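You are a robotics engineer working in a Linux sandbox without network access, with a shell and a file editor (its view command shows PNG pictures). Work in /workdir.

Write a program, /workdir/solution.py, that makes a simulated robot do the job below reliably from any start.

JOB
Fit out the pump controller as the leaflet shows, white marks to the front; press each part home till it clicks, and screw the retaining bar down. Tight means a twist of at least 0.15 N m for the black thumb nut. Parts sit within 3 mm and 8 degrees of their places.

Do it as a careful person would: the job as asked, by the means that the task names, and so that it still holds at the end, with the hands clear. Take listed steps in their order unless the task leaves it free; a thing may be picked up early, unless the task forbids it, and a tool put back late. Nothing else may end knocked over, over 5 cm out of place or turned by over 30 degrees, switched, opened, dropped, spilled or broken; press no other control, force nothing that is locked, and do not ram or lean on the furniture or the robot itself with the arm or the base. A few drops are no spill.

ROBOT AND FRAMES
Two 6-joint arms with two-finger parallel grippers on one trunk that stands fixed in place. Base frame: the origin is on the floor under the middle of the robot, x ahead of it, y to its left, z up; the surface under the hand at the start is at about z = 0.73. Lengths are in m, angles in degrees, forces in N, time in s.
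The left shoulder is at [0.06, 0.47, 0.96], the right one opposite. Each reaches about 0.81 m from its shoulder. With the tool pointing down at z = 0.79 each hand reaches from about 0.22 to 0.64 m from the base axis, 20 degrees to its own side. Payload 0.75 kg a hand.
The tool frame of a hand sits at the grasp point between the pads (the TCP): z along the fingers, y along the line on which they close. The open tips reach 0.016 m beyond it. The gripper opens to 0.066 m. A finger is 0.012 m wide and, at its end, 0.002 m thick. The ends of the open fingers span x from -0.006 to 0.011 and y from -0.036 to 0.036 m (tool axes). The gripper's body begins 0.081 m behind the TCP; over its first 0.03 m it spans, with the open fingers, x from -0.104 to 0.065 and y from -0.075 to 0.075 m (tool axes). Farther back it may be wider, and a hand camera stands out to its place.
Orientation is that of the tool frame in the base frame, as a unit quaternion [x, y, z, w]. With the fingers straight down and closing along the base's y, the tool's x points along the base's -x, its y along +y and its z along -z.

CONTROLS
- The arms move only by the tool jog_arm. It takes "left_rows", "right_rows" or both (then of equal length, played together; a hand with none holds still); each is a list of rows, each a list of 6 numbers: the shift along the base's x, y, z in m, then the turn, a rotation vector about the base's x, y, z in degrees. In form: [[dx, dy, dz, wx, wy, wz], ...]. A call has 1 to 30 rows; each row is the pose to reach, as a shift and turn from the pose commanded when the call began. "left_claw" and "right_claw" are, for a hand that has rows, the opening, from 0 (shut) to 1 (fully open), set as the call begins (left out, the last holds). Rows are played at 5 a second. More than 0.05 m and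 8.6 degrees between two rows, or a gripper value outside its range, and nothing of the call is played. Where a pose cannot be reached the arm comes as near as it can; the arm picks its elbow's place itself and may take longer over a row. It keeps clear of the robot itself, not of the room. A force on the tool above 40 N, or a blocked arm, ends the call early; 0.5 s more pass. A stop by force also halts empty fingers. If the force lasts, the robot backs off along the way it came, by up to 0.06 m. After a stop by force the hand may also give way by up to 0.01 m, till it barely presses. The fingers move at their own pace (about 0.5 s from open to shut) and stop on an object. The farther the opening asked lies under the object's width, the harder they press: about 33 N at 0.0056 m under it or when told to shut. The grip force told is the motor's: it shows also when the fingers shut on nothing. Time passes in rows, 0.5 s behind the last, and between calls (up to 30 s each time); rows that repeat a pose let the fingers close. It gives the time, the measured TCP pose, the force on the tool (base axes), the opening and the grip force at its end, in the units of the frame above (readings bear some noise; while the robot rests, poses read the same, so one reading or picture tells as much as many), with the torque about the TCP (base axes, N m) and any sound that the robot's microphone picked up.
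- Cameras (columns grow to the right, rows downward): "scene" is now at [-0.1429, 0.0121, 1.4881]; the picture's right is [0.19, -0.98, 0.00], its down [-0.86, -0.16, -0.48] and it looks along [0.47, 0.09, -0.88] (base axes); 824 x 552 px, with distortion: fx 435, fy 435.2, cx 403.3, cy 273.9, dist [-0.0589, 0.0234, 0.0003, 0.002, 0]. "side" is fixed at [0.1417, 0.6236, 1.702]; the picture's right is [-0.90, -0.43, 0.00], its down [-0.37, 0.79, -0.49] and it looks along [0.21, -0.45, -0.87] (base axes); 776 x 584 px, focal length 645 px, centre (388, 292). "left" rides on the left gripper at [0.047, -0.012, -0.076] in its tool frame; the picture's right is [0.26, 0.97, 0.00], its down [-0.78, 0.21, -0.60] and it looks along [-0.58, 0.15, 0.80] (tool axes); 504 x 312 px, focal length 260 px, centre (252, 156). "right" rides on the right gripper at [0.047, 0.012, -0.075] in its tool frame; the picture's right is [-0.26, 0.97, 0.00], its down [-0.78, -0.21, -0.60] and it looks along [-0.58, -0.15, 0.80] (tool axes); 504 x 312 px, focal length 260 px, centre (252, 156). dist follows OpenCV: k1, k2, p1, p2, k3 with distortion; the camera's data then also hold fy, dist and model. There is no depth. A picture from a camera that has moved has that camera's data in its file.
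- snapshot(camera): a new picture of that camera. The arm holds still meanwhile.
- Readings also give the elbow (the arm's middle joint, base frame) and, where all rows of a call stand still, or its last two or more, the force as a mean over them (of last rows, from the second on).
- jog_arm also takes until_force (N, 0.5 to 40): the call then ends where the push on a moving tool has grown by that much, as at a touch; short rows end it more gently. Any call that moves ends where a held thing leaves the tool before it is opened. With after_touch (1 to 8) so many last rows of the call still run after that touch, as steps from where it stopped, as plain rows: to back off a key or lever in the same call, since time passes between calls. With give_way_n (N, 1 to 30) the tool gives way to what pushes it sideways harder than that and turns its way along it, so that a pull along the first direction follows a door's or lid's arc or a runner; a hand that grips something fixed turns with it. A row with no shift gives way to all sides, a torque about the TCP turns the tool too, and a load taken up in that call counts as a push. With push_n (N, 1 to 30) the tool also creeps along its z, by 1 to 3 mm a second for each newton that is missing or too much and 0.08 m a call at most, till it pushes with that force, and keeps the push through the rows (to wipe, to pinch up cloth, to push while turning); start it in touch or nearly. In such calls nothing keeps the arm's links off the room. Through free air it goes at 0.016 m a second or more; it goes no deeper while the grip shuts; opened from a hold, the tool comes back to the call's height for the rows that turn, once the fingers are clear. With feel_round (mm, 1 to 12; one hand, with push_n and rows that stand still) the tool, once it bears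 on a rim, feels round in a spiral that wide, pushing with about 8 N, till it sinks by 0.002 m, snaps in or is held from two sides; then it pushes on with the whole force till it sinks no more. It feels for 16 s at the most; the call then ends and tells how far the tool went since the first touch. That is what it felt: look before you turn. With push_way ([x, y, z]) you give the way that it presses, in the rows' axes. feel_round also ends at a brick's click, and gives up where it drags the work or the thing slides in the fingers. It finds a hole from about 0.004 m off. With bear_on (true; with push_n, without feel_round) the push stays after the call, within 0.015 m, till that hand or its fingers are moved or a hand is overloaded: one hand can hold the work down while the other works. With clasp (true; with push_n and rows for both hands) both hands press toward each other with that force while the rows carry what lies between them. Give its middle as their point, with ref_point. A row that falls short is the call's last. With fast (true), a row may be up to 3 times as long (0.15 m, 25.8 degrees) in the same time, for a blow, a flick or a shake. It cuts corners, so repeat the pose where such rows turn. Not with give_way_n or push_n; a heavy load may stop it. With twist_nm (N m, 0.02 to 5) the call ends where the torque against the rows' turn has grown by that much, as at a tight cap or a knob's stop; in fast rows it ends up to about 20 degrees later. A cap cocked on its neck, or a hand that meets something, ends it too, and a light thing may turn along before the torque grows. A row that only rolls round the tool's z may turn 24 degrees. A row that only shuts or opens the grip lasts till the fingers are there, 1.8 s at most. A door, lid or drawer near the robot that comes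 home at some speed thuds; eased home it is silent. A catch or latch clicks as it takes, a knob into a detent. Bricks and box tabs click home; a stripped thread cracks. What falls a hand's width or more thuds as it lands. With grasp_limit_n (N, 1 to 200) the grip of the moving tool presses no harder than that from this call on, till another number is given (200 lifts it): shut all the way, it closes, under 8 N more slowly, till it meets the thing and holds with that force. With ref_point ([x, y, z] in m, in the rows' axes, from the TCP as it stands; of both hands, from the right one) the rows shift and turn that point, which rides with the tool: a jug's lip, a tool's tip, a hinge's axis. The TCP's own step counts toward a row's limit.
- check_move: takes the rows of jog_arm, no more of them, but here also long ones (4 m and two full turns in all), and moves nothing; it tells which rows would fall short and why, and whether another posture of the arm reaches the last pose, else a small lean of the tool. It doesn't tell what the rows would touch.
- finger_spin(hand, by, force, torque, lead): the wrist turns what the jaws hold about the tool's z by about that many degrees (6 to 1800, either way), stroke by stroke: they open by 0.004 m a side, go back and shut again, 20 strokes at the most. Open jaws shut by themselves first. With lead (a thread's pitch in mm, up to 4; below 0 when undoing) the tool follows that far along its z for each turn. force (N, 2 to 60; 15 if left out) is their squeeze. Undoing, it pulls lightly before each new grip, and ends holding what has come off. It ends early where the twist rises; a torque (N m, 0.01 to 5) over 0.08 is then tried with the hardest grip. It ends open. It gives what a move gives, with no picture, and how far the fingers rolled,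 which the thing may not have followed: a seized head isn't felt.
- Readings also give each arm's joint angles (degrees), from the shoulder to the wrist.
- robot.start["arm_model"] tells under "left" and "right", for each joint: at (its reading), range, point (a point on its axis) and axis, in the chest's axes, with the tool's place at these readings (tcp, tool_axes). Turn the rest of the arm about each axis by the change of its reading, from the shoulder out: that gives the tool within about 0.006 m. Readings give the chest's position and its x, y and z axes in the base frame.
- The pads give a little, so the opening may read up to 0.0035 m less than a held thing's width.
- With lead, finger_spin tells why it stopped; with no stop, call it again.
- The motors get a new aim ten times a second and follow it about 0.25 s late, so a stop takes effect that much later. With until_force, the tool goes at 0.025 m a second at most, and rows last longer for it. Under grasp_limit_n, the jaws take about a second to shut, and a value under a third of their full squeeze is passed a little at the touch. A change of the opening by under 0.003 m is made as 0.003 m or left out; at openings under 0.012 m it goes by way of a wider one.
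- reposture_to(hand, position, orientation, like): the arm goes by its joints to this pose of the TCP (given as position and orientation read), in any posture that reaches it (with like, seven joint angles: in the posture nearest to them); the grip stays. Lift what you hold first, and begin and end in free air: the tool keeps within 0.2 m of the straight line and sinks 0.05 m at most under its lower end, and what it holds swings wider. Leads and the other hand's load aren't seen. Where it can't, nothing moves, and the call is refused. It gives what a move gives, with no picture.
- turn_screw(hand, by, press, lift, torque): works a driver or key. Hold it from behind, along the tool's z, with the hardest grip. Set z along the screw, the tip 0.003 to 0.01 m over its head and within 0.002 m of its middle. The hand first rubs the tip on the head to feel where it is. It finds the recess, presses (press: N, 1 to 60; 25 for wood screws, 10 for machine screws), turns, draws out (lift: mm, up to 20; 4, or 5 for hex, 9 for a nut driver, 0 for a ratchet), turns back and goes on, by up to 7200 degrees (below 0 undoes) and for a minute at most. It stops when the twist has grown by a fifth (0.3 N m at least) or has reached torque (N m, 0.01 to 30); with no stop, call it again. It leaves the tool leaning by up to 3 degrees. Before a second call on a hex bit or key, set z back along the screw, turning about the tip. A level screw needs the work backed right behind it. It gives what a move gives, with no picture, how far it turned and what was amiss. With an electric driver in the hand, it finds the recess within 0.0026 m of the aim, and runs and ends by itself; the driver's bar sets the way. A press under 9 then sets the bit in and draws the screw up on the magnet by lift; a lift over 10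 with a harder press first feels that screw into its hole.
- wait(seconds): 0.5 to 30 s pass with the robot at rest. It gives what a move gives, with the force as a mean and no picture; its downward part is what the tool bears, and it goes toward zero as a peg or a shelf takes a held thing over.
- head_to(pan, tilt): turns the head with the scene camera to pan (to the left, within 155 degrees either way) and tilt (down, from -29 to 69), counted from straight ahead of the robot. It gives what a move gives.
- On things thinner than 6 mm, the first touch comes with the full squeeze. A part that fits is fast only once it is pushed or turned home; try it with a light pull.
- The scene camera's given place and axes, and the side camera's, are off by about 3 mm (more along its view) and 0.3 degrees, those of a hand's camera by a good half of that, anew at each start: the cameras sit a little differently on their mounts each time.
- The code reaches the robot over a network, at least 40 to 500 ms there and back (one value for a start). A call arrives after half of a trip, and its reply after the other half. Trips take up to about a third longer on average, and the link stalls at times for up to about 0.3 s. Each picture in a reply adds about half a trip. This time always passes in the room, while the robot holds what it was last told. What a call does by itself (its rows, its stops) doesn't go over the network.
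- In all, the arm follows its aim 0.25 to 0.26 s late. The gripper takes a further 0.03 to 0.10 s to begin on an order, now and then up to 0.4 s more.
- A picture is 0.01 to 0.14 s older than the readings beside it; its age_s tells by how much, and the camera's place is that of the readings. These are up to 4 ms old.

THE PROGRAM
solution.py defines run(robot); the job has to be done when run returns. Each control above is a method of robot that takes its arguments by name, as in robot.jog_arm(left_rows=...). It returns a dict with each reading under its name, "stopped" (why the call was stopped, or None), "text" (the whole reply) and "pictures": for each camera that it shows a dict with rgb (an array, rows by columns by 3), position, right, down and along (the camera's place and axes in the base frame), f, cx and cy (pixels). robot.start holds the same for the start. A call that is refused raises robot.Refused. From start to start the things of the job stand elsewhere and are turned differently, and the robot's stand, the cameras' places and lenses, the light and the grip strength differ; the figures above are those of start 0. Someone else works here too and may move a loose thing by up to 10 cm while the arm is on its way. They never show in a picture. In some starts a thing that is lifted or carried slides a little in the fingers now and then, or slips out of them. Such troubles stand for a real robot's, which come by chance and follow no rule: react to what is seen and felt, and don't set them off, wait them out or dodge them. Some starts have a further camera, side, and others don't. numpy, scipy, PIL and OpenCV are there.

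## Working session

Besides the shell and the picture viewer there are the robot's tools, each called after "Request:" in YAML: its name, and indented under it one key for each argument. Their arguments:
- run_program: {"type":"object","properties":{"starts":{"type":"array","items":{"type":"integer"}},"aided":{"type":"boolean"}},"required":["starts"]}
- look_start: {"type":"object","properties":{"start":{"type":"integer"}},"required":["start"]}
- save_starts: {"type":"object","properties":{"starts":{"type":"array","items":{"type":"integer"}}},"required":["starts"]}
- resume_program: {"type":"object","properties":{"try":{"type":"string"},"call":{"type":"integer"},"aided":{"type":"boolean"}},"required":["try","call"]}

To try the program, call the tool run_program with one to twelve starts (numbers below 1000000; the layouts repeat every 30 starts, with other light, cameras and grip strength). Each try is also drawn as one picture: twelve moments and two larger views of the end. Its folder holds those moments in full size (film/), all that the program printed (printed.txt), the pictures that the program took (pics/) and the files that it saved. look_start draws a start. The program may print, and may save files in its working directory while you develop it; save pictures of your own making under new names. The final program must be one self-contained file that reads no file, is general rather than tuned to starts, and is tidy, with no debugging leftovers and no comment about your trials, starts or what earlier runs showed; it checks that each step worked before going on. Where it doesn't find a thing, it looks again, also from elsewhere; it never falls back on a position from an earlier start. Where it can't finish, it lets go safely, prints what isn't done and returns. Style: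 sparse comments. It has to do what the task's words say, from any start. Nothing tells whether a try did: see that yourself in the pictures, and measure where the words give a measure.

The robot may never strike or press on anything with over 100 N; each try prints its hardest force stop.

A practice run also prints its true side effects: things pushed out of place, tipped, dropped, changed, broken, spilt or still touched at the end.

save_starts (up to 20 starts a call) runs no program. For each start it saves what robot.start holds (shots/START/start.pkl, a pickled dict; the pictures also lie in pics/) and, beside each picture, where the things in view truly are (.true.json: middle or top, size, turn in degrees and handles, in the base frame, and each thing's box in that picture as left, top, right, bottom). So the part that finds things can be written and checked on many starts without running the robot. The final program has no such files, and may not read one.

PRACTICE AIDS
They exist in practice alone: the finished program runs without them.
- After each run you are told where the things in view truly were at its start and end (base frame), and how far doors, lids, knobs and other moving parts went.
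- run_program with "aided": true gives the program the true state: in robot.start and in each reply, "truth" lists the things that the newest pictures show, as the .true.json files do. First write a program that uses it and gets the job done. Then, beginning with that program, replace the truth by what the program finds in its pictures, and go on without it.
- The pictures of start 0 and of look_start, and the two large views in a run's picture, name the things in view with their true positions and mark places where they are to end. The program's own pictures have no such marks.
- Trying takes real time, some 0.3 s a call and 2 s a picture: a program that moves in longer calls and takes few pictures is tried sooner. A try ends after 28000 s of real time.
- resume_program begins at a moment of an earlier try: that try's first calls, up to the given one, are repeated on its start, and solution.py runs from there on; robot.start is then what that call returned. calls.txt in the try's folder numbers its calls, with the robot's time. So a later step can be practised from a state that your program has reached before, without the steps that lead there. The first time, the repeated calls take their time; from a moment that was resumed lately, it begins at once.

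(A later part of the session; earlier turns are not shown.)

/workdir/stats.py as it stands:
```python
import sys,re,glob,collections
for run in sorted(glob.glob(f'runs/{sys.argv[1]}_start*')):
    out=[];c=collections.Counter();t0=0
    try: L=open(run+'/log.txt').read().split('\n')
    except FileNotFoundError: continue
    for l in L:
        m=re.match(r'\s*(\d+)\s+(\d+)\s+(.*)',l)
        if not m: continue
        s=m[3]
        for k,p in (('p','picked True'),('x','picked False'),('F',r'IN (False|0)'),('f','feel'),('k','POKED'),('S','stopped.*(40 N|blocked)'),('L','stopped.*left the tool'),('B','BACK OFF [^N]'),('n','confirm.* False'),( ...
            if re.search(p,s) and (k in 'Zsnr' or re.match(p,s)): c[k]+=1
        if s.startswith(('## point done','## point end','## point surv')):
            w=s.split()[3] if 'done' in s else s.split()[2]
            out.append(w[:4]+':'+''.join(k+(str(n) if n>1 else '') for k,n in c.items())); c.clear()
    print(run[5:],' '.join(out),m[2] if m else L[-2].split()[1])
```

```bash
cd /workdir && cat src/work.py src/fit.py src/nuts.py
```

```text
class Handler(Bench):
    """Picks things up and sets them down."""

    def way_out(self, arm, T, thing, gap):
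        """The direction in which the hand gets clear of a thing: back along the fingers, or more upright where that is not free."""
        ways = unit(np.outer([0, .5, 1.5, 50], Z) - T[:3, 2])
        poses, room = shifted(T, ways[:, None] * np.linspace(.2, 1, 5)[:, None] * BACK_OFF), self.room(thing)
        free = np.minimum(arm.clearance(poses, room, gap).min(1), arm.clearance(poses[:, -1], room, max(gap, .05)))
        return ways[np.argmax(np.minimum(free, .004) - .002 * (arm.slack(poses[:, -1]) < 0))]

    def pick(self, arm, thing, hold, width):
        """Grips and lifts a thing; where it is not as expected, only what is known of it changes."""
        self.use(arm)
        planned, gap = thing.pose, thing.kind.opening(width)
        way = self.way_out(arm, planned @ hold, thing, gap)
        backs = np.outer(np.arange(.02, .07, .003), way)
        back = backs[np.argmax(arm.clearance(shifted(planned @ hold, backs), Room([(thing.kind.model, planned)]), 0) > .003)]
        arm.travel(shifted(planned @ hold, way * max(BACK_OFF, norm(back) + .012)), self.room(), max(gap, .05))
        if not self.check(self.look(arm), thing):
            return
        if gap_between(planned @ hold, thing.pose @ hold)[0] > 6 or gap_between(planned, thing.pose)[1] > 6:
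            return
        T = thing.pose @ hold
        arm.glide(shifted(T, back), claw=gap)
        arm.settle(shifted(T, back), 1.5, 2)
        stopped = arm.glide(T, step=6)
        if not stopped:
            arm.settle(T, 1.5, 1)
            off = unscrew(inv(T) @ arm.tool)
            arm.claw(0, grasp_limit_n=200)
        if stopped or not -5 * MM < arm.gap - width < 1.5 * MM:
            self.let_go(arm, thing, gap)
            thing.rough = True
            thing.shunned.append((arm, T))
            return
        arm.thing, arm.hold, arm.grasp, arm.width = thing, hold, inv(hold @ screw(off * [1, 0, 1, 0, 1, 0])), width
        thing.pose, thing.doubts = None, 0
        arm.glide(shifted(arm.tool, Z * thing.kind.lift))
        self.study(arm, thing.kind.flips)

    def study(self, arm, flips=()):
        """Measures how the thing sits in the fingers; tells by how far (mm) it has moved in them."""
        thing, before = arm.thing, arm.grasp
        pic = self.look(arm)
        pic.hidden[:], pic.near_bias = False, .5
        tool = pic.place @ inv(arm.sense.mount)
        others = self.scenery(thing) + [(finger_model(arm.gap + MM), tool)]

        def fit_near(grasp, shift, turn, *options):
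            spread = carried(inv(grasp) @ pose([PAD_X, 0, .01]), doubt(shift, turn))
            return part_fit(pic, thing.kind, tool @ grasp, others, spread, *options)

        firm = fit_near(before, [.6, .4, .6], [.7, .8, .7], (5, 3, 2))
        slides = np.outer([0, .008, .016][:3 if thing.kind.racked and firm.score < .45 else 1], -arm.tool[2, :3])
        loose = max((fit_near(grasp, [4, .5, 4], [2, 9, 2]) for grasp in shifted(before, slides)), key=lambda f: f.score)
        fit = firm if firm.score - .003 * firm.surprise > loose.score - .05 else loose
        if flips:
            fit.merit = max(fit.merit, loose.merit) + .03
            flipped = [fit_near(arm.sense.mount @ fit.pose @ flip, [2.5, .5, 2.5], [2, 3, 2]) for flip in flips]
            fit, thing.votes = right_way(thing.votes, [fit] + flipped)
        arm.grasp = arm.sense.mount @ fit.pose
        if thing.kind is NUT:  # its knurled outline tells its distance less well than the place at which it was gripped
            sight = unit((arm.grasp - arm.sense.mount)[:3, 3])
            along, moved = np.array([sight, (arm.grasp - before)[:3, 3]]) @ before[:3, :3] * [1, 1, .5]
            arm.grasp = shifted(arm.grasp, -sight * (along @ moved) / (along @ along))
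        return norm(apply(arm.grasp, thing.kind.model.corners) - apply(before, thing.kind.model.corners)).max() / MM

    def grip_deeper(self, arm):
        """Stands a card that has slid in the fingers on the board beside the rack, and slides the fingers down it again."""
        P = np.array([T @ pose(y * Y) for T in arm.thing.stands for y in (-.014, .014)])
        P = P[(arm.clearance(P @ arm.hold, self.room(), arm.width + .004) > MM) & (arm.slack(P @ arm.hold) > 1)]
        T = shifted(P, Z * .012) @ inv(arm.grasp)
        over = self.go_to_any(arm, T[np.argsort(np.sum(gap_between(arm.tool, T), 0))], self.room(), .003)
        if not arm.glide(shifted(over, -Z * .018), step=3):
            arm.glide(shifted(over, -Z * .012) @ arm.grasp @ arm.hold, step=4, claw=arm.width + .003)
            arm.claw(0)
            arm.grasp = inv(arm.hold)
        arm.glide(shifted(arm.tool, Z * .03))
        self.study(arm)

    def release(self, arm, thing, gap, distance):
        arm.claw(gap)
        if arm.thing:
            arm.thing, thing.pose = None, arm.tool @ arm.grasp
        arm.glide(shifted(arm.tool, self.way_out(arm, arm.tool, thing, gap) * distance))

    def let_go(self, arm, thing, gap):
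        """Opens the fingers, backs off and looks where the thing is now."""
        self.release(arm, thing, gap, BACK_OFF)
        self.check(self.look(arm), thing)

    def set_down(self, arm, P):
        thing = arm.thing
        arm.travel(shifted(P, Z * thing.kind.lift) @ inv(arm.grasp), self.room())
        if self.study(arm) > 3:
            return
        if self.into_rack(arm, P) if thing.kind.racked and P[2, 2] > .9 else self.onto_board(arm, P):
            return self.let_go(arm, thing, thing.kind.opening(arm.width))
        arm.glide(shifted(P, Z * thing.kind.lift) @ inv(arm.grasp))
        thing.stops = []
        thing.shunned.append((arm, P @ inv(arm.grasp)))

    def letting_go(self, arm, P):
        """The tool's pose for setting the held thing down at P, or a little higher where the hand needs the room."""
        T = P @ inv(arm.grasp)
        headroom = self.room().headroom(apply(T, hand_points(arm.thing.kind.opening(arm.width), *EDGES)), 0)[0]
        return shifted(T, Z * np.clip(MM - headroom, 0, FALL))

    def onto_board(self, arm, P):
        T = self.letting_go(arm, P)
        arm.glide(shifted(T, Z * .005))
        arm.settle(shifted(T, Z * .005), 1.2, 2)
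        return arm.lower(T, -.0015)

    def into_rack(self, arm, P):
        """Dips a card at places side by side until it finds the rack's narrow slot; tells whether it stands in it."""
        self.hold_still(arm, lambda: shifted(P, Z * .027) @ inv(arm.grasp), .6)
        for k, y in enumerate((0, 1, -1, 2, -2, .5, -.5, 1.5, -1.5, 3, -3)):
            place = shifted(P, Y * y * MM)
            T = place @ inv(arm.grasp)
            if k:
                arm.glide(shifted(T, Z * .027), step=4)
                if self.study(arm) > 3:
                    break
                arm.settle(shifted(T, Z * .027), .4, 2, apply(arm.grasp, np.zeros((1, 3))))
            if arm.lower(T, .014) and arm.lower(T, .008):
                return arm.lower(self.letting_go(arm, place), -.0015)
        return False

    def hold_still(self, arm, goal, within):
        """Brings the tool to goal(), which depends on how the thing is held, as exactly as the camera tells."""
        arm.glide(goal())
        for _ in range(4):
            self.study(arm)
            before = arm.reply
            arm.settle(goal(), within, 2, apply(arm.grasp, arm.thing.kind.tips))
            if arm.reply is before:
                return


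def swung(point, x, y, roll, pitch):
    """A turn (degrees) about a point, with a level shift (mm)."""
    return pose(point + np.array([x, y, 0]) * MM, rot(X, roll) @ rot(Y, pitch)) @ pose(-point)


@contextlib.contextmanager
def shunning(arm, thing, T):
    """Notes a tool pose as one to avoid if the arm has trouble getting there."""
    try:
        yield
    except Trouble:
        thing.shunned.append((arm, T))
        raise


class Fitter(Handler):
    """Puts the parts in their places."""

    def fetch(self, thing):
        """Takes a thing, regripping it as needed, and holds it over its seat; gives the arm."""
        for _ in range(25):
            if self.busy and self.busy.thing and thing.kind.racked and (self.busy.grasp @ self.busy.hold)[2, 3] > .008:
                with contextlib.suppress(Lost, Trouble):
                    self.grip_deeper(self.busy)
            if not any(arm.thing for arm in self.arms.values()):
                self.find(thing)
            arm, hold, width, P, is_seat = Planner(self, thing).next_step()
            with contextlib.suppress(Lost), shunning(arm, thing, (P if arm.thing else thing.pose) @ hold):
                if not arm.thing:
                    self.pick(arm, thing, hold, width)
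                elif not is_seat:
                    self.set_down(arm, P)
                else:
                    thing.lean = pose(R=rot(Y, -np.arcsin(P[2, 0]) / DEG))
                    thing.seat = P @ inv(thing.lean)
                    arm.travel(self.over(arm, thing.kind.entry + .018), self.room())
                    if self.study(arm) < 3:
                        return arm
        raise Trouble('the %s could not be taken to its place' % thing.name)

    def over(self, arm, height, offset=pose()):
        """The tool's pose that holds the thing this high over its seat."""
        return shifted(arm.thing.seat @ offset @ arm.thing.lean, Z * height) @ inv(arm.grasp)

    def height(self, arm):
        tips = arm.thing.kind.tips
        return (apply(arm.tool @ arm.grasp, tips) - apply(arm.thing.seat, tips))[:, 2].max()

    def aside(self, arm):
        """How far the held thing's tip is off its seat, along the seat's x and y."""
        tip = arm.thing.kind.tips.mean(0)
        return (apply(inv(arm.thing.seat) @ arm.tool @ arm.grasp, tip) - tip)[:2]

    def line_up(self, arm, height, offset, within=.5):
        self.hold_still(arm, lambda: self.over(arm, height, offset), within)

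    def bear(self, arm, force):
        """Presses the held thing straight down, righting it about its tip."""
        seat, tip = arm.thing.seat, arm.thing.kind.tips.mean(0)
        upright = shifted(seat, apply(arm.tool @ arm.grasp, tip) - apply(seat, tip))
        return arm.bear(upright @ inv(arm.grasp), force, apply(arm.grasp, tip))

    def into_socket(self, arm, offset):
        """Brings a plug's tip into its socket and pushes it down; tells whether it is in."""
        entry = arm.thing.kind.entry
        self.line_up(arm, entry + .003, offset)
        arm.glide(self.over(arm, entry - .004, offset), step=2)
        self.bear(arm, 8)
        for reach in 2, 1.5:
            if self.height(arm) > entry - .0033 and not arm.clicks:
                self.doubt_frame(2)
                arm.feel(reach, 12)
                self.bear(arm, 18)
        if self.height(arm) < entry - .0022:
            self.push(arm)
        self.bear(arm, 0)
        self.study(arm)
        return arm.clicks or (self.height(arm) < entry - .0015 and norm(self.aside(arm)) < .0025)

    def into_slot(self, arm, offset):
        """Dips a card's front corner between the guides, rights the card against the front one and pushes it down."""
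        entry, corner = arm.thing.kind.entry, arm.thing.kind.tips[0]
        self.line_up(arm, entry + .008, offset @ swung(corner, 3, 0, 0, -5), 1)
        steps = (-4, 3, -5), (-4.5, -2.3, -5), (-6, -2.3, -2.5), (-8, -2, 0), (-11, 0, 0)
        way = [self.over(arm, entry + z * MM, offset @ swung(corner, x, 0, 0, pitch)) for z, x, pitch in steps]
        arm.follow(arm.sense.joints(np.array(way)), step=2.5, turn=1)
        self.study(arm)
        if self.height(arm) > entry - .005 or abs(self.aside(arm)[1]) > .004:
            return False
        for x, y, roll in (0, 0, 0), (-2, 1.5, 0), (0, 0, 1.5), (2, -1.5, 0), (0, 0, -1.5), (-3, 0, 1), (3, 0, -1), (0, 0, 0):
            offset = swung(Z * .035, x, y, roll, 0)
            arm.glide(self.over(arm, .012, offset), step=4)
            arm.glide(self.over(arm, 0, offset), step=2)
            self.push(arm)
            if arm.clicks or self.height(arm) < .0025:
                break
        self.bear(arm, 0)
        self.study(arm)
        return arm.clicks or (.0015 < self.height(arm) < .007 and abs(self.aside(arm)[1]) < .003)

    def push(self, arm):
        """Pushes the held thing down, harder and harder, until it clicks."""
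        force = 18
        self.doubt_frame(1)
        for _ in range(12):
            before = self.height(arm)
            if arm.clicks or force > (34 if before < .008 else 26) or self.bear(arm, force):
                break
            force += 8 * (before - self.height(arm) < .8 * MM)

    def rise(self, pic, thing):
        """How far a thing stands proud of its seat in a picture, or None if it is not on the seat."""
        fits = [part_fit(pic, thing.kind, T, self.scenery(thing), doubt([.3, .3, 1.5], [1.2, 1.2, .7]) + carried(inv(T), pic.spread), (4, 2.5, 2))
                for T in shifted(thing.seat, np.outer(np.arange(0, thing.kind.highest, .002), Z))]
        fit = max(fits, key=lambda f: f.score - .003 * f.surprise)
        return max((fit.on_board - thing.seat)[2, 3], 0) if fit.score > .35 else None

    def standing(self, arm, thing):
        """How far a placed thing stands proud of its seat, seen from where the hand is or else from near by; None if it is not there."""
        for distance in (0,) * (arm is self.busy) + (.08, .12):
            if distance:
                self.use(arm)
                self.view(arm, apply(thing.seat, thing.kind.centre), distance + thing.kind.radius)
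            pic = self.look(arm)
            rise = self.rise(pic, thing)
            if rise is not None:
                thing.pose = shifted(thing.seat, Z * rise)
                return rise
        if not pic.placed or thing.caught:
            raise Trouble('the %s cannot be seen in its place' % thing.name)
        thing.placed = False
        self.check(pic, thing)

    def poke(self, arm, thing, forces):
        """Presses on a thing's top with the shut fingers."""
        top, tip = apply(thing.pose, thing.kind.top), np.array([PAD_X, 0, TIP])
        T = pose(top + Z * .025 - LEANS @ tip, LEANS)
        low = shifted(T, -Z * .032)
        T = T[(np.minimum(arm.slack(T), arm.slack(low)) > 2) & (arm.clearance(low, self.room(thing), 0) > .003)]
        arm.claw(0)
        over = self.go_to_any(arm, T[np.argsort(np.abs(arm.sense.joints(T) - arm.q).max(1) + 8 * T[:, 2, 2])], self.room(), .004)
        self.look(arm)
        arm.glide(shifted(over, -Z * .019))
        arm.settle(shifted(over, -Z * .019), 1, 2, tip[None])
        arm.glide(shifted(over, -Z * .026), step=2)
        self.doubt_frame(1)
        for force in forces:
            if arm.bear(shifted(over, Z * (arm.tool - over)[2, 3]), force, tip) or arm.clicks:
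                break
        arm.glide(over, step=4)
        arm.claw(.05)
        arm.settle(arm.tool, 0, 1)

    def press_home(self, arm, thing):
        """Presses a thing that stands in its socket until it has clicked; tells whether it is home."""
        for forces in (12, 24, 31, 36), (20, 34, 48), (20, 34, 60), None:
            rise = self.standing(arm, thing)
            if arm.clicks and (rise or 0) < .006:
                return True
            if rise is None or not forces:
                break
            self.poke(arm, thing, forces)
        thing.rough = True
        return False


PITCH, NUT_GAP = .0008, .023 + NUT.spare


class Finisher(Fitter):
    """Lays the bar on its posts and screws the thumb nuts down, in strokes of the whole hand round the stud."""

    def onto_studs(self, arm, offset):
        """Lowers the bar or a nut, feeling for the studs' tips if need be; tells whether they are in the holes."""
        kind = arm.thing.kind
        self.line_up(arm, kind.entry + .003, offset, .7)
        arm.glide(self.over(arm, kind.entry - .003, offset), step=1.5)
        self.doubt_frame(1)
        if self.height(arm) > kind.entry - .0015:
            arm.feel(3, 6)
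            self.doubt_frame(2)
        for height in sorted({kind.entry - .008, kind.drop}, reverse=True):
            arm.glide(self.over(arm, height), step=1.5)
            self.study(arm)
            if self.height(arm) > min(kind.entry - .003, height + .9 * kind.drop):
                return False
        return True

    def lies_home(self, arm, bar):
        """Tells whether the bar lies on its posts, if need be after a nudge."""
        rise = self.standing(arm, bar)
        if rise is not None and rise > .005:
            self.poke(arm, bar, (8,))
            rise = self.standing(arm, bar)
        return rise is not None and rise < .007

    def round_stud(self, nut, hold, angles, heights):
        return shifted(nut.seat @ pose(R=rot(Z, angles)), np.multiply.outer(heights, Z)) @ hold

    def stroke(self, arm, nut, hold, lowest):
        """The longest clockwise run of angles through which the arm can turn a hold."""
        angles = np.arange(360, -360, -6.)
        low, high = (self.round_stud(nut, hold, angles, height) for height in (lowest, NUT.entry + .006))
        free = np.minimum(arm.slack(low), arm.slack(high)) > 2
        free[1:] &= np.abs(np.diff(arm.sense.joints(low), axis=0)).max(1) < 20 * DEG
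        if free.any():
            free[free] = arm.clearance(low[free], self.room(nut), NUT_GAP) > .0015
        ends = np.flatnonzero(np.diff(np.r_[0, free, 0])).reshape(-1, 2)
        return max((angles[a:b] for a, b in ends), key=len, default=angles[:0])

    def turn(self, arm, nut, hold, angles, heights, **options):
        return arm.follow(arm.sense.joints(self.round_stud(nut, hold, angles, heights)), **options)

    def best_stroke(self, nut):
        """The arm, the hold and the angles that turn a nut best."""
        options = [(arm, hold, self.stroke(arm, nut, hold, 0), cost) for hold, _, cost in zip(*NUT.holds(0)) for arm in self.arms.values()
                   if hold[1, 1] > .999 and hold[2, 2] < -.45]
        arm, hold, angles, _ = max(options, key=lambda o: 20 * np.log(min(len(o[2]), 45) + .1) - 15 * np.arccos(-o[1][2, 2]) - 3 * o[3] + 2 * (o[0] is self.busy))
        if len(angles) < 4:
            raise Trouble('no hand can turn it')
        return arm, hold, angles

    def take_nut(self, arm, nut, T):
        if max(gap_between(arm.tool, T)) > 15:
            arm.travel(shifted(T, self.way_out(arm, T, nut, NUT_GAP) * .025), self.room(), NUT_GAP)
            seat = nut.seat
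            self.look(arm)
            T = nut.seat @ inv(seat) @ T
        arm.glide(T)
        arm.settle(T, 1, 2)
        arm.claw(0, grasp_limit_n=200)

    def screw_down(self, arm, nut):
        """Turns a nut that stands on its stud until it is tight; tells whether it is."""
        arm, hold, angles = self.best_stroke(nut)
        # An upright hand feels the twist; a slanted one goes on until its fingers have slipped round the nut many times.
        limit, needed = (.3, 3) if hold[2, 2] < -.8 else (.8, 20)
        turned = resisted = 0
        while turned < 7000 and resisted < needed:
            height = self.standing(arm, nut)
            if height is None or height > NUT.entry - .002:
                break
            nut.caught |= height < .0033
            self.take_nut(arm, nut, self.round_stud(nut, hold, angles[0], height))
            run, gap = angles[:int(np.clip(30 * height / PITCH, 12, 56))], arm.gap
            heights = np.maximum(height + PITCH * (run - run[0]) / 360, 0) - (.5 if nut.caught or turned < 900 else 2) * MM
            stopped = self.turn(arm, nut, hold, run, heights, turn=8 if height > PITCH else 4, twist_nm=limit)
            now = np.argmin(gap_between(self.round_stud(nut, hold, run, 0), arm.tool)[1])
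            turned += 300 if stopped else run[0] - run[now]
            if height < .0025 and ('torque' in (stopped or '') or abs(arm.gap - gap) > .5 * MM):
                resisted += 1
            else:
                resisted = resisted + needed * (run[0] - run[now]) / 1500 if height < .0005 else max(resisted - 1, 0)
            arm.claw(NUT_GAP)
            self.doubt_frame(2 if stopped else 1)
            self.turn(arm, nut, hold, run[now::-1], heights[now] + MM, turn=8)
        self.release(arm, nut, NUT_GAP, BACK_OFF)
        if nut.caught and resisted < needed:
            raise Trouble('the %s did not get tight' % nut.name)
        return resisted >= needed
```

```bash
cd /workdir && cat src/find.py && cat x/dev.py x/full.py x/next.py && cat build.py
```

```text
TABLE_Z = .73


def find_frame(pic):
    """The frame's pose in the base frame and how well it fits, from a picture of the scene camera."""
    x, y = np.meshgrid(np.arange(.1, .9, .004), np.arange(-.7, .7, .004), indexing='ij')
    px = pic.pixels(apply(inv(pic.told), np.stack([x, y, x * 0 + TABLE_Z + .034], -1)))
    r, g, b = np.moveaxis(pic.sample(px, pic.rgb).astype('f4'), -1, 0)
    green = ((g > 1.25 * r + 4) & (g > 1.12 * b + 4) & pic.shows(px)).astype('f4')
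    u, v = np.meshgrid(*[np.arange(-.2, .201, .004)] * 2, indexing='ij')
    guesses = []
    for yaw in range(-45, 46, 5):
        out = (np.abs(np.stack([u, v], -1) @ rot(Z, yaw)[:2, :2]) - [.075, .165]).max(-1)
        match = cv2.filter2D(green, -1, (1. * (out < .02) - 2 * (out < .02) * (out > 0)).astype('f4'), borderType=cv2.BORDER_CONSTANT)
        guesses.append((match.max(), yaw, x.flat[match.argmax()], y.flat[match.argmax()]))
    fits = [best_fit(pic, [(FIXED, inv(pic.told) @ pose([x, y, TABLE_Z + .01], rot(Z, yaw)))], doubt([15, 15, 5], [.3, .3, 3]))
            for _, yaw, x, y in sorted(guesses)[-2:]]
    fit = max(fits, key=lambda f: f.score)
    T = pic.told @ fit.pose
    return pose(T[:3, 3], rot(Z, np.arctan2(T[1, 0], T[0, 0]) / DEG)), fit.score


def seen_from(camera, things):
    return [(model, inv(camera) @ T) for model, T in things]


class Map:
    """A placed picture seen from above, to find where it shows more than the known things."""
    CELL = 2 * MM

    def __init__(self, pic):
        x, y = np.meshgrid(np.arange(-.24, .21, self.CELL), np.arange(-.56, .56, self.CELL), indexing='ij')
        self.pic, self.points = pic, np.stack([x, y, x * 0 + .012], -1)
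        q = apply(inv(pic.place), self.points)
        self.px = pic.pixels(q)
        shown = pic.shows(self.px) & (q[..., 2] > .02)
        due = np.zeros(q.shape, 'f4')
        due[shown] = np.nan_to_num(np.vstack([trace([(pic.fixed, inv(pic.place))], rays)[1] for rays in np.array_split(unit(q[shown]), 8)]))
        tone = np.log(pic.sample(self.px, cv2.GaussianBlur(pic.rgb.astype('f4'), (0, 0), .7)) + 20) - pic.cast
        self.strange = shown * np.clip(norm(tone - np.log(due + 20)) / .5 - 1, 0, .3)
        for colour in BLUE, TABLE, GREEN:
            ground = cv2.erode(np.all(due == colour, -1).astype('u1'), np.ones((3, 3))) > 0
            if ground.any():
                off = tone - np.median(tone[ground], 0)
                around = np.where(ground[..., None], off, rng.normal(size=tone.shape) * .3)
                off -= (cv2.medianBlur(np.clip(around * 128 + 128, 0, 255).astype('u1'), 61) - 128.) / 128
                light = off.mean(-1)
                self.strange[ground] = np.clip(np.hypot(norm(off - light[..., None]) / .11, light / .28) - .6, 0, 1)[ground]
        self.strange[(np.abs(y - .064) < .11) & (np.abs(x - .03) < .11)] *= .3
        r, g, b = np.moveaxis(tone, -1, 0)
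        green, amber, dark, pale = (np.clip(value + .5, 0, 1) for value in (
            (g - np.maximum(r, b) - .18) / .15, (r - b - .6) / .25, (4.7 - tone.max(-1)) / .2, (.27 - np.abs(r - b - .03)) / .15))
        plain = pale * (1 - green)
        self.looks = {'green': (green, 9, .5), 'amber': (amber, 11, .3), 'grey': (plain * (1 - dark), 9, 1.2),
                      'steel': ((1 - green) * (1 - amber) * (1 - .3 * dark), 26, .2), 'black': (dark * plain, 8, 1.2),
                      'card': (1 - plain * (1 - dark), 38, .3), 'bar': (plain * (1 - dark), 60, 0)}

    def blobs(self, look, others, last_seen):
        """The likeliest places of a part with this look."""
        share, radius, apart = self.looks[look]
        share = share * self.strange
        for other in others:
            share = share * (self.pic.sample(self.px, self.pic.cover(other.kind.model, inv(self.pic.place) @ other.pose, 2).astype('u1')) == 0)
        inner, outer = (cv2.GaussianBlur(share.astype('f4'), (0, 0), k * radius * MM / self.CELL) for k in (.55, 1.4))
        match = (inner - apart * outer) * np.clip(1.2 - (np.abs(self.points[..., :2] - [-.03, 0]) - [.165, .44]).max(-1) / .1, .3, 1)
        tops = np.flatnonzero((match > .06) & (match == cv2.dilate(match, np.ones((radius + 1,) * 2))))
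        if last_seen is not None:
            match *= 1 + (norm(self.points - last_seen) < .12)
        return self.points.reshape(-1, 3)[tops[np.argsort(-match.flat[tops])]]


def colour_cast(pic, things):
    """How much brighter each colour of the picture is than that of the model, as a logarithm."""
    px = np.c_[tuple(grid(*[np.linspace(4, n - 5, 40) for n in pic.size]))]
    px = px[pic.shows(px)]
    due = trace(seen_from(pic.place, things), pic.rays(px))[1]
    ground = np.all(due == BLUE, 1) | np.all(due == GREEN, 1)
    return np.median(np.log((pic.sample(px, pic.rgb)[ground] + 20.) / (due[ground] + 20)), 0) if ground.sum() > 25 else np.zeros(3)


def at_centre(kind, T, shift, turn):
    """A covariance in a part's own axes from deviations along and about the board's axes at its centre."""
    return carried(inv(T) @ pose(apply(T, kind.centre)), doubt(shift, turn))


def grounded(pic, kind, T):
    """The pose moved along the line of sight until the part touches the fixed things."""
    poses = shifted(T, np.outer(np.arange(-15, 15, .25) * MM, unit(apply(T, kind.centre) - pic.place[:3, 3])))
    touching = pic.fixed.distance(apply(poses, kind.skin), MM).min(1) < -.1 * MM
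    return poses[touching.argmax() if touching.any() else -1]


def suits(tone, colour):
    """How far tones (logarithms) suit a colour, whatever the shading."""
    off = tone - np.log(colour + 20)
    light = off.mean(-1)
    glare = np.all(colour == CARD_GREEN, -1) * np.clip(light, 0, .6)  # a card is much brighter where the light falls on it
    return np.exp(-.5 * (norm(off - light[..., None]) / .25) ** 2 - .5 * ((light - glare + .15) / .5) ** 4)


def surface(pic, things):
    """The rays, the tones and the due colours of some pixels that show the first thing."""
    px = np.argwhere(pic.cover(*things[0], 0) & ~pic.hidden)[:, ::-1]
    px = px[::len(px) // 900 + 1]
    _, due, _, thing = trace(things, pic.rays(px))
    return pic.rays(px[thing == 0]), np.log(pic.sample(px[thing == 0], pic.rgb) + 20.) - pic.cast, due[thing == 0]


def colour_match(pic, things):
    """How far the visible surfaces of the first thing have their colours."""
    _, tones, due = surface(pic, things)
    if len(due) < 20:
        return 0
    _, which, counts = np.unique(due, axis=0, return_inverse=True, return_counts=True)
    return np.average(suits(tones, due), weights=counts[which.ravel()] ** -.6)


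def stands_out(pic, things):
    """Tells whether the first thing suits the picture's colours clearly better than what lies behind it."""
    rays, tones, due = surface(pic, things)
    return len(due) > 20 and np.mean(suits(tones, due) - suits(tones, np.nan_to_num(trace(things[1:], rays)[1], nan=200))) > .25


def seen_through(pic, things):
    """How well those edges of the fixed things show that the first thing would hide."""
    edges = Outline(pic, things[1:], most=2500)
    weights = edges.weights * (trace(things, pic.rays(edges.px))[3] == 0)
    return weights.any() and pull(*edges.peaks(pic, 2), 0 * weights, .8)[1] @ weights / (weights.sum() + 10)


def part_fit(pic, kind, T, others, spread, spans=None, odd=0):
    """The fit of a part near a pose on the board, with a merit from its edges and its colours."""
    things = seen_from(pic.place, [(kind.model, T)] + others)
    fit = Fit(pic, things, spread, spans=spans) if spans else best_fit(pic, things, spread)
    fit.on_board, fit.colour = pic.place @ fit.pose, colour_match(pic, [(kind.model, fit.pose)] + things[1:])
    sunk = -pic.fixed.distance(apply(fit.on_board, kind.skin), MM).min() / MM
    fit.merit = fit.score + .5 * fit.colour - .003 * fit.surprise - odd - .04 * np.clip(sunk - 1, 0, 8)
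    return fit


def rest_fit(pic, kind, T, others):
    """The fit of a part near a pose: standing in the rack, lying as flat as that, or leaning on something."""
    def fit_near(T, spread, *options):
        return part_fit(pic, kind, T, others, spread + carried(inv(T), pic.spread), *options)

    if kind.racked and T[2, 2] > .9:
        return fit_near(T, doubt([2, .6, .5], [2, .5, .8]))
    flat = fit_near(T, at_centre(kind, T, [3, 3, .3], [.5, .5, 10]), (7, 4, 2.5, 2))
    T = grounded(pic, kind, fit_near(T, at_centre(kind, T, 3, [7, 7, 10]), (7, 4, 2.5)).on_board)
    return max(flat, fit_near(T, at_centre(kind, T, [2, 2, .3], 4), (3, 2), .04), key=lambda f: f.merit)


def refit(pic, kind, T, others):
    """The best fit of a part within a few mm, level, of a pose."""
    return part_fit(pic, kind, T, others, at_centre(kind, T, [2.8, 2.8, .5], [1, 1, 3]) + carried(inv(T), pic.spread))


def flipped_fits(pic, kind, T, others):
    """The fits of a part that lies as T does, but the other way round."""
    lowest = apply(T, kind.model.corners)[:, 2].min()
    return [refit(pic, kind, shifted(T @ flip, Z * (lowest - apply(T @ flip, kind.model.corners)[:, 2].min())), others) for flip in kind.flips]


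def right_way(votes, fits):
    """Of a fit and its flipped ones, the one that this and earlier pictures speak for, with the votes counted from it."""
    votes = votes + [fit.merit for fit in fits]
    best = votes.argmax()
    return fits[best], np.maximum(votes - votes[best], -.6)[np.arange(len(fits)) ^ best]


def locate(pic, kind, point, others):
    """The best fit of a part that is seen about at a point, in any of its resting poses."""
    camera = inv(pic.place)
    place = np.r_[point[:2], max(.5 - GROUND.cast(np.r_[point[:2], .5], -Z[None])[0][0], -.01)]
    blur = float(np.clip(np.round(.0018 * pic.f[0] / norm(apply(camera, place))), 2, 4))
    shifts = np.c_[tuple(grid(*[np.arange(-7, 8) * np.clip(kind.radius / 15, .002, .004)] * 2, [0]))]
    guesses = []
    for R, odd in kind.faces:
        poses = kind.resting(rot(Z, kind.yaws) @ R, place)
        sight = pic.place[:3, 3] - place
        for T in shifted(poses, sight * [1, 1, 0] * (apply(poses[0], kind.centre)[2] - point[2]) / sight[2]):
            edges = Outline(pic, seen_from(pic.place, [(kind.model, T), (GROUND, pose())]), most=60)
            if len(edges.px) > 20:
                px = pic.pixels(apply(camera @ T, edges.points)[:, None] + shifts @ camera[:3, :3].T)
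                step = edges.across[:, None] * blur
                r = edges.response(pic.sample(px + step, pic.blurred(blur)) - pic.sample(px - step, pic.blurred(blur)))
                score = edges.weights @ np.where(pic.shows(px), r / (r + 25), .15) / edges.weights.sum()
                guesses.append((score.max() - odd / 2, odd, shifted(T, shifts[score.argmax()])))
    fits = [(rest_fit(pic, kind, T, others), odd) for _, odd, T in sorted(guesses, key=lambda g: -g[0])[:10]]
    return max(fits, key=lambda f: f[0].merit - f[1], default=[None])[0]


def read_rack(pic, cards):
    """Gives each card the place in the rack, and the way round, whose colours suit it best."""
    stands = cards[0].stands
    suits = np.array([[max(colour_match(pic, seen_from(pic.place, [(card.kind.model, T @ pose(R=rot(X, lean))), (FIXED, pose())]
                                                       + [(card.kind.model, S) for S in stands[::2] if gap_between(S, T)[0] > 1]))
                           for lean in (-1.5, 1.5)) for T in stands] for card in cards]).reshape(len(cards), -1, 2)
    for card, slot in zip(*linear_sum_assignment(-suits.max(2))):
        cards[card].pose = stands[2 * slot + suits[card, slot].argmax()]
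import sys, pickle, time, traceback, base64, zlib, copy
np.set_printoptions(suppress=True,linewidth=200,precision=2)
LIMIT=9000
class Enough(BaseException): pass
class Spy:
    def __init__(s, r): s.r=r; s.start=r.start; s.Refused=r.Refused; s.calls=[]; s.lastpic=None; s.n0=0; s.truth=r.start.get('truth')
    @property
    def n(s): return s.n0+len(s.calls)
    def __getattr__(s, n):
        def f(**k):
            if time.time()-D.t0>LIMIT: raise Enough()
            try: a=getattr(s.r,n)(**k)
            except s.r.Refused as e:
                s.calls.append((n,k,{'refused':str(e)})); log('REFUSED',n,str(e)[:150]); raise
            if n=='snapshot': s.lastpic=dict(a['pictures'][k['camera']],cam=k['camera'])
            if 'truth' in a: s.truth=a['truth']
            s.calls.append((n,k,{x:v for x,v in a.items() if x not in('pictures','truth')}))
            if a.get('stopped'): log('stopped',a['stopped'])
            return a
        return f
D=type('D',(),{})(); D.lines=[]; D.pics=[]; D.points={}; D.extra=[]
def log(*a):
    D.lines.append('%4d %4.0f '%(D.spy.n,time.time()-D.t0)+' '.join(('%.2f'%x if isinstance(x,(float,np.floating)) else str(x)) for x in a))
def tw(A,B): return np.round(unscrew(inv(A)@B)/np.r_[[MM]*3,[DEG]*3],1)
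def err(A,B): return np.round(np.r_[(B-A)[:3,3]/MM,turn_between(A,B)/DEG],1)
def state(b):
    return dict(n=D.spy.n,base=b.base,frame=b.frame,frame_doubt=b.frame_doubt,busy=b.busy and b.busy.hand,
      things=[{k:v for k,v in vars(t).items() if k not in('kind','stands','shunned')} for t in b.things],
      arms={h:dict({k:v for k,v in vars(a).items() if k not in('robot','sense','thing','reply')},sense=vars(a.sense),thing=a.thing and b.things.index(a.thing)) for h,a in b.arms.items()})
def checkpoint(b,tag):
    D.points[D.spy.n]=(tag,pickle.dumps(state(b))); log('## point',tag)
def restore(cls,spy,blob):
    s=pickle.loads(zlib.decompress(base64.b64decode(blob))); b=cls.__new__(cls); b.robot=spy; b.base=s['base']; b.things=kit(); b.arms={}; spy.n0=s['n']
    b.frame=s.get('frame',pose()); b.frame_doubt=s.get('frame_doubt',doubt([2,2,0],[0,0,.6])); 
    for t,v in zip(b.things,s['things']): vars(t).update(v)
    b.rebuild()
    for h,v in s['arms'].items():
        a=Arm.__new__(Arm); a.clicks=0; vars(a).update(v); a.robot=spy; a.sense=Sense.__new__(Sense); vars(a.sense).update(v['sense']); a.thing=None if v['thing'] is None else b.things[v['thing']]; a.reply=spy.start; b.arms[h]=a
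    b.busy=b.arms.get(s['busy']); return b
def wrap(cls,name,after):
    f=getattr(cls,name)
    def g(self,*a,**k):
        r=f(self,*a,**k); after(self,r,*a,**k); return r
    setattr(cls,name,g)
def keep(b,pic,arm=None):
    d=dict(D.spy.lastpic); d['rgb']=cv2.imencode('.jpg',np.ascontiguousarray(d['rgb'][...,2::-1]),[1,96,cv2.IMWRITE_JPEG_SAMPLING_FACTOR,cv2.IMWRITE_JPEG_SAMPLING_FACTOR_444])[1]
    D.pics.append(dict(d,n=D.spy.n,place=pic.place,spread=pic.spread,cast=pic.cast,mount=arm and arm.sense.mount,gap=arm and arm.gap,tag='',show=[],poses=[t.pose for t in b.things],base=b.base,frame=b.frame,done=[t.done for t in b.things]))
def a_look(b,pic,arm):
    keep(b,pic,arm); f=pic.fit
    if not pic.placed or f.surprise>12: log('  look p%d'%(len(D.pics)-1),pic.placed,f.score,f.length,f.surprise)
def a_confirm(b,ok,pic,t,*k):
    f=b.last_fit; D.pics[-1]['show'].append((b.things.index(t),f.on_board)); D.pics[-1]['tag']+=' conf'
    log('  confirm p%d'%(len(D.pics)-1),t.name,'ROUGH' if ok and t.rough else ok,f.score,f.colour,f.merit,np.round(apply(f.on_board,t.kind.centre)/MM,1),'up',f.on_board[2,:3].round(2))
def a_study(b,moved,arm,*k):
    f,l=b.both; D.pics[-1]['show'].append((b.things.index(arm.thing),D.pics[-1]['place']@b.last_fit.pose)); D.pics[-1]['tag']+=' study'
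    log('  study p%d'%(len(D.pics)-1),'firm' if b.last_fit is f else 'LOOSE' if b.last_fit is l else 'FLIPPED',f.score,f.surprise,l.score,'moved',moved,tw(f.pose,l.pose) if b.last_fit is l else '','gap %.1f'%(arm.gap/MM),tiperr(arm) if abs(tiperr(arm)[:3]).max()<90 else '')
def a_plan(p,r):
    count,total,path,grips,it=p.report; H=len(p.holds); prev=p.thing.pose; d=[]
    for (seat,T),g in zip(path,grips):
        h=p.holds[g%H]; tl=lambda A:-1 if A is None else np.arccos(-(A@h)[2,2])/DEG
        d.append('%s w%.0f c%.1f %.0f>%.0f(%s)'%('LR'[g//H],p.widths[g%H]/MM,p.costs[g%H],tl(prev),tl(T),'seat' if seat else '%d,%d %s'%(T[0,3]/MM,T[1,3]/MM,'up' if T[2,2]>.9 else 'ly'))); prev=T
    log('plan',p.thing.name,count,total,*d)
wrap(Bench,'look',a_look); wrap(Bench,'overview',lambda b,pic,*k:keep(b,pic)); wrap(Bench,'confirm',a_confirm); wrap(Handler,'study',a_study); wrap(Planner,'next_step',a_plan)
def said(arm): return [l for l in arm.reply['text'].split('\n') if not l.startswith(('time','left_','right_','chest','head','left j','right j','stops so'))]
def tiperr(arm):
    T=arm.tool@arm.grasp; tip=arm.thing.kind.tips.mean(0); seat=arm.thing.seat
    return np.round(np.r_[(apply(T,tip)-apply(seat,tip))/MM,turn_between(seat,T)/DEG],1)
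def a_rise(b,r,pic,t):
    D.pics[-1]['show'].append((b.things.index(t),pic.place@b.last_fit.pose)); D.pics[-1]['tag']+=' rise'
    log('  rise p%d'%(len(D.pics)-1),t.name,r and r/MM,b.last_fit.score,err(t.seat,pic.place@b.last_fit.pose))
wrap(Fitter,'bear',lambda b,r,arm,force:log('  bear',force,tiperr(arm),arm.force,said(arm) or ''))
wrap(Fitter,'line_up',lambda b,r,arm,*k,**kw:log(' lined',tiperr(arm)))
wrap(Fitter,'into_socket',lambda b,r,arm,o:log(' IN',r,tiperr(arm)))
wrap(Fitter,'into_slot',lambda b,r,arm,o:log(' IN',r,tiperr(arm)))
wrap(Finisher,'onto_studs',lambda b,r,arm,o:log(' IN',r,tiperr(arm),b.height(arm)/MM))
wrap(Fitter,'push',lambda b,r,arm:log(' pushed',arm.clicks,tiperr(arm)))
wrap(Fitter,'fetch',lambda b,r,t:checkpoint(b,'over '+t.name))
wrap(Fitter,'rise',a_rise)
wrap(Bench,'follow_frame',lambda b,r,pic:log('  frame',b.frame_fit.score,b.frame_fit.length,b.frame_fit.surprise,err(pose(),b.frame)[[0,1,5]],np.sqrt(b.frame_doubt[0,0])/MM))
wrap(Arm,'feel',lambda a,r,*k:log('  feel',tiperr(a),a.force,said(a)))
wrap(Fitter,'poke',lambda b,r,arm,*k:log('POKED',arm.clicks))
wrap(Handler,'pick',lambda b,r,arm,*k:log('picked',arm.thing is not None,arm.gap/MM,arm.grip))
wrap(Finisher,'best_stroke',lambda b,r,t:log('stroke',r[0].hand,np.arccos(-r[1][2,2])/DEG,r[2][0],r[2][-1]))
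def true_nut(b,nut):
    if not D.spy.truth: return None
    c=apply(inv(b.base)@nut.seat,[0,0,.007])
    L=[t for t in D.spy.truth if 'nut' in t['name']]
    return min(L,key=lambda t:norm(np.array(t['centre'])-c))['yaw'] if L else None
def a_take(b,r,arm,nut,T): D.g0=arm.gap; D.y0=true_nut(b,nut)
wrap(Finisher,'take_nut',a_take)
def a_turn(b,r,arm,nut,hold,run,*k,**o):
    if 'twist_nm' in o:
        e=err(nut.seat@pose(R=rot(Z,run[0])),arm.tool@inv(hold))
        log('  turned',o['twist_nm'],'STOP' if r else '-','hand %.0f'%(-e[5]%360),'' if D.y0 is None else 'nut %.0f'%((D.y0-true_nut(b,nut)+5)%360-5),'gap %.1f>%.1f'%(D.g0/MM,arm.gap/MM),'tz %.2f'%arm.torque[2],e[:3],arm.force,arm.grip,[s for s in said(arm) if 'heard' in s] or '')
wrap(Finisher,'turn',a_turn)
wrap(Job,'place',lambda b,r,t,a:t.placed and checkpoint(b,'released'))
wrap(Job,'install',lambda b,r,t:checkpoint(b,'done '+t.name))
wrap(Handler,'grip_deeper',lambda b,r,arm:log('DEEPER',tw(pose(),arm.grasp@arm.hold)))
def a_comb(b,r,t):
    m,T=b.combed
    if T is None: return log('COMB none')
    for d in D.pics[-4:]: d['show'].append((b.things.index(t),T)); d['tag']+=' comb'
    log('COMB p%d'%(len(D.pics)-1),t.name,m,np.round(t.last_seen/MM),np.round(apply(T,t.kind.centre)/MM,1),'up',T[2,:3].round(2))
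wrap(Bench,'comb',a_comb)
wrap(Job,'back_off',lambda b,r:log('BACK OFF',sys.exc_info()[1]))
_next=Planner.next_step
def next_step(p):
    try: return _next(p)
    except Trouble: D.extra.append(('plan',state(D.b),D.b.things.index(p.thing))); raise
Planner.next_step=next_step
BLOB=None
def begin(robot,cls):
    D.spy=Spy(robot); D.t0=time.time()
    if BLOB: D.b=restore(cls,D.spy,BLOB[min(BLOB,key=lambda k:norm(np.r_[robot.start['left_position'],robot.start['right_position']]-k))]); return D.b
    b=D.b=cls(D.spy); b.set_up(); log('set up',b.base[:3,3],[t.name for t in b.things if t.pose is None]); return b
_route=Arm.route
def route(a,T,room,gap):
    try: return _route(a,T,room,gap)
    except Trouble: log('NO ROUTE'); D.extra.append(('route',state(D.b),a.hand,T)); raise
Arm.route=route
def end():
    with contextlib.suppress(Exception): checkpoint(D.b,'end')
    open('log.txt','w').write('\n'.join(D.lines)+'\n')
    pickle.dump(dict(pics=D.pics,points=D.points,calls=D.spy.calls,n0=D.spy.n0,extra=D.extra),open('dev.pkl','wb'))
    print(D.spy.n,'calls',round(time.time()-D.t0),'s')
def run(robot):
    b=None
    try:
        b=begin(robot,Job)
        if not BLOB:
            for t in sorted(b.things,key=lambda t:t.sure):
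                if not t.stands:
                    with contextlib.suppress(Trouble): b.find(t)
            checkpoint(b,'surveyed')
        for t in b.things:
            if not t.done: b.install(t)
    except Trouble as e: log('FAILED',e)
    except Enough: log('FAILED time')
    except Exception: log('CRASH',traceback.format_exc()[-700:].replace('\n','|'))
    try: b.clear_hands()
    except Enough: pass
    except Trouble as e: log('FAILED',e)
    except Exception: log('CRASH',traceback.format_exc()[-700:].replace('\n','|'))
    end(); print('not done',[t.name for t in b.things if not t.done][:1])
def run(robot):
    b=None
    try:
        b=begin(robot,Job)
        for t in [t for t in b.things if not t.done][:1]: b.install(t)
    except Trouble as e: log('FAILED',e)
    except Exception: log('CRASH',traceback.format_exc()[-700:].replace('\n','|'))
    end()
import sys
mods=open('/workdir/src/ORDER').read().split()
s=''.join(open(f'/workdir/src/{m}.py').read() for m in mods)
HOOKS=[('        pic.fixed, pic.cast = self.fixed, colour_cast','        pic.fit = fit\n'),
('        if fit.score > .42 and fit.length > 250:\n','        self.frame_fit = fit\n'),
('        things = seen_from(pic.place, [(kind.model, fit.on_board)] + others)\n','        self.last_fit = fit\n'),
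('        if merit > thing.sure - .2:\n','        self.combed = merit, T\n'),
('            if total < enough:\n','            self.report = count, total, [(p <= len(goals), P[p]) for p in rows], columns, 0\n'),
('        arm.grasp = arm.sense.mount @ fit.pose\n','        self.last_fit, self.both = fit, (firm, loose)\n'),
('        return max((fit.on_board - thing.seat)[2, 3], 0)','        self.last_fit = fit\n'),
('        self.clicks += any(',"        self.grip = told['grip_force']\n")]
if 'x/dev.py' in sys.argv:
    for anchor,line in HOOKS:
        assert s.count(anchor)==1,(anchor,s.count(anchor))
        s=s.replace(anchor,line+anchor)
for f in sys.argv[1:]: s+='\n\n'+open(f).read()
compile(s,'solution.py','exec')
open('/workdir/solution.py','w').write(s)
print(len(s.splitlines()),'lines')
```

```bash
cd /workdir && grep -n "TABLE\|^BOARD\|^GROUND\|^FIXED\|^FRAME" src/place.py src/solids.py | head -20; cat src/place.py; python stats.py 054 2>&1 | tail -30
```

```text
src/place.py:4:TABLE, CARD_GREEN = (195, 200, 190), (35, 80, 50)
src/place.py:25:         box(-230, 520, -640, 640, -40, -10, TABLE, weight=0)]
src/place.py:54:BOARD, FRAME = Model(board_solids()), Model(frame_solids())
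src/place.py:55:FIXED, GROUND = Model(BOARD.solids + FRAME.solids), Model(BOARD.solids[:3] + FRAME.solids[:2])


BLUE, GREEN, METAL, BLACK, WOOD, WHITE = (105, 145, 180), (60, 115, 70), (200, 205, 205), (45, 43, 45), (215, 170, 120), (235, 235, 235)
TABLE, CARD_GREEN = (195, 200, 190), (35, 80, 50)
CARDS = {'red': (190, 50, 55), 'yellow': (210, 190, 55), 'blue': (45, 78, 170), 'black': (55, 57, 61), 'orange': (210, 115, 50)}
PLUGS = {'green': (85, 185, 110), 'grey': (160, 160, 168)}
SLOT_Y = dict(zip(CARDS, (128, 96, 64, 32, 0)))
RACK_Y = (220, 265, 310, 355, 400)
POSTS = [(38, 156), (38, -28)]
PCB, RIM, POST_TOP, STUD_TOP = 24.2, 34, 115, 135


def keyed(x, y, half, front, back):
    return [(x - half, y - front), (x + half, y - back), (x + half, y + back), (x - half, y + front)]


def socket(x, y, half, front, back, colour):
    outer = oblong(x - half - 3.7, x + half + 3.7, y - back - 3.7, y + back + 3.7)
    return ring(outer, keyed(x, y, half, front, back), PCB, RIM, colour) + [prism(outer, PCB, PCB + 1.5, colour, weight=0)]


def board_solids():
    """The table and the kit board with its rack and cradles, from the frame's middle on the board's top; x is away from the front."""
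    S = [box(-195, 135, -440, 440, -2, 0, BLUE, weight=.5), box(-195, 135, -440, 440, -10, -2, (90, 80, 70), weight=0),
         box(-230, 520, -640, 640, -40, -10, TABLE, weight=0)]
    S += [box(-29.6, 80, y + 1.7 * b, y + 8.7 * b, 0, 19.9, BLACK) for y in RACK_Y for b in (-1, 1)]
    S += [box(-129.8, -80.2, y - 3.9, y + 3.9, 0, 11.8, WOOD) for y in (250, 370)]
    S += [box(-22.9, -7.1, y - 3.6, y + 3.6, 0, 8.6, WOOD) for y in (-218.8, -251.6, -289.3, -322)]
    S += [box(50.4, 70.2, y - 3.6, y + 3.6, 0, 8.6, WOOD) for y in (-220.8, -249.6)]
    S += [box(x - 3.6, x + 3.6, -315, -295.4, 0, 8.6, WOOD) for x in (46.1, 74.8)]
    S += [box(27, 74.4, y - 3.6, y + 3.6, 0, 8.6, WOOD) for y in (-369.6, -401.8)]
    return S + [box(-190.2, -178.2, 265.5, 415.5, -.5, .1, (205, 205, 200), weight=.3), prism(disc(120, -425, 4.7, 8), 0, 2, METAL, weight=0)]


def frame_solids():
    S = [box(-79.8, 79.8, -169.6, 169.6, 6, 21.8, METAL), box(-74.8, 74.8, -164.6, 164.6, 21.8, PCB, GREEN)]
    for name, y in SLOT_Y.items():
        S += [box(-40.6, 24.7, y - 4.9, y + 4.9, PCB, RIM, BLACK), box(-36.5, 20.5, y - 1.9, y + 1.9, 33, 34.1, (220, 170, 70), weight=.5),
              box(-72.4, -59.7, y - 8.5, y + 8.5, 24, PCB + .15, CARDS[name])]
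        for a, b in (1, 1), (1, -1), (-1, 1), (-1, -1):
            flare = [(x * a, y + v * b, z) for x in (45.5, 51.5) for v, z in ((1.2, 86), (6.1, 86), (4, 94.3), (6.1, 94.3))]
            S += [box(45.5 * a, 51 * a, y + 1.2 * b, y + 6.1 * b, 34, 86, (190, 190, 175), weight=.3), Solid(flare, (220, 220, 205), weight=.4)]
    S += [box(50.8 * a, 54.7 * a, -31.6, 159.9, PCB, 87.7, (85, 112, 98)) for a in (-1, 1)]
    for x, y in POSTS:
        S += [prism(disc(x, y, 5.75, 6), PCB, POST_TOP, (150, 120, 20)), prism(disc(x, y, 2.5, 6), POST_TOP, STUD_TOP, METAL, weight=.5)]
    S += socket(-55, -75, 4.35, 9.3, 12.4, PLUGS['green']) + socket(-55, -135, 4.35, 9.3, 12.4, PLUGS['grey'])
    return S + socket(0, -142, 6.35, 7.3, 10.3, BLACK) + socket(52.2, -142, 6.35, 7.3, 10.3, BLACK) + socket(28.1, -80, 20.4, 9.3, 12.3, BLACK)


def solids_at(model, T, trust=1.):
    return [Solid(apply(T, s.corners * MM) / MM, s.colour, s.weight * trust) for s in model.solids]


BOARD, FRAME = Model(board_solids()), Model(frame_solids())
FIXED, GROUND = Model(BOARD.solids + FRAME.solids), Model(BOARD.solids[:3] + FRAME.solids[:2])
054_start111 surv:n gree:p2f grey:p3f rear:p2f2 fron:p2f2 supp:p2S red:p yell:np blue:p2 blac:p oran:p reta:s4pSf2F2 left:p3 righ:pf end: 5260
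054_start70 surv: gree:p4n2xsf grey:p2f rear:p3f fron:p3f3F supp:sp2 red:p yell:p blue:p blac:p oran:ps reta:pfs left:p2f righ:pf end: 3553
054_start71 surv: gree:p2f grey:p2sf rear:p2f2 fron:p2sf supp:pS red:ps yell:p blue:p blac:ps oran:p reta:spf left:p2f righ:p end: 3324
054_start79 surv:n2 gree:p2s2f3F grey:p3sf8F3 rear:p2f fron:p2f supp:p red:s2p yell:p blue:p blac:ps oran:p reta:p end:B4n16x2 3587
054_start80 surv: gree:p3f grey:p2f rear:p2f fron:p2f supp:sp2 red:ps yell:ps blue:ps blac:ps oran:p reta:psf left:p2f righ:pf end: 2710
054_start82 surv: gree:p3f grey:p2rxf rear:p2f fron:p3f supp:p red:p yell:p blue:p blac:p oran:p end:p2Ls3Fkx2B4n2 1996
054_start83 surv: gree:nxp2f grey:p3f rear:p3f fron:pf supp:p red:p yell:p blue:s4pF2 blac:p oran:p reta:pf left:pf righ:p end: 2566
054_start84 surv: gree:p2sf grey:p3f rear:p3sf fron:psf supp:p2Ls red:p yell:p blue:ps3F3 blac:p end:Ln20B4 4061
054_start86 surv: gree:p2f grey:pf rear:sp3f fron:p2f supp:p red:p yell:p blue:p blac:p oran:p reta:p left:p2 righ:p end: 2608
054_start91 surv: gree:p2f grey:p4f rear:p2f fron:p3f2 supp:p red:p yell:p blue:p blac:ps4F oran:p reta:p2sf left:p2 righ:n2x2BpFf end: 3500
054_start93 surv: gree:sp3f grey:p2f rear:p3f2 fron:p2f supp:p red:p yell:p blue:Lp3sF blac:ps oran:p reta:ps2f left:n2x2p2f righ:p end: 5057
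054_start96 surv: gree:p2sf grey:p3f rear:p2sf2 fron:p3f supp:p3 red:p yell:p blue:sp2 blac:p oran:ps reta:p left:p2s righ:p end: 5389
```

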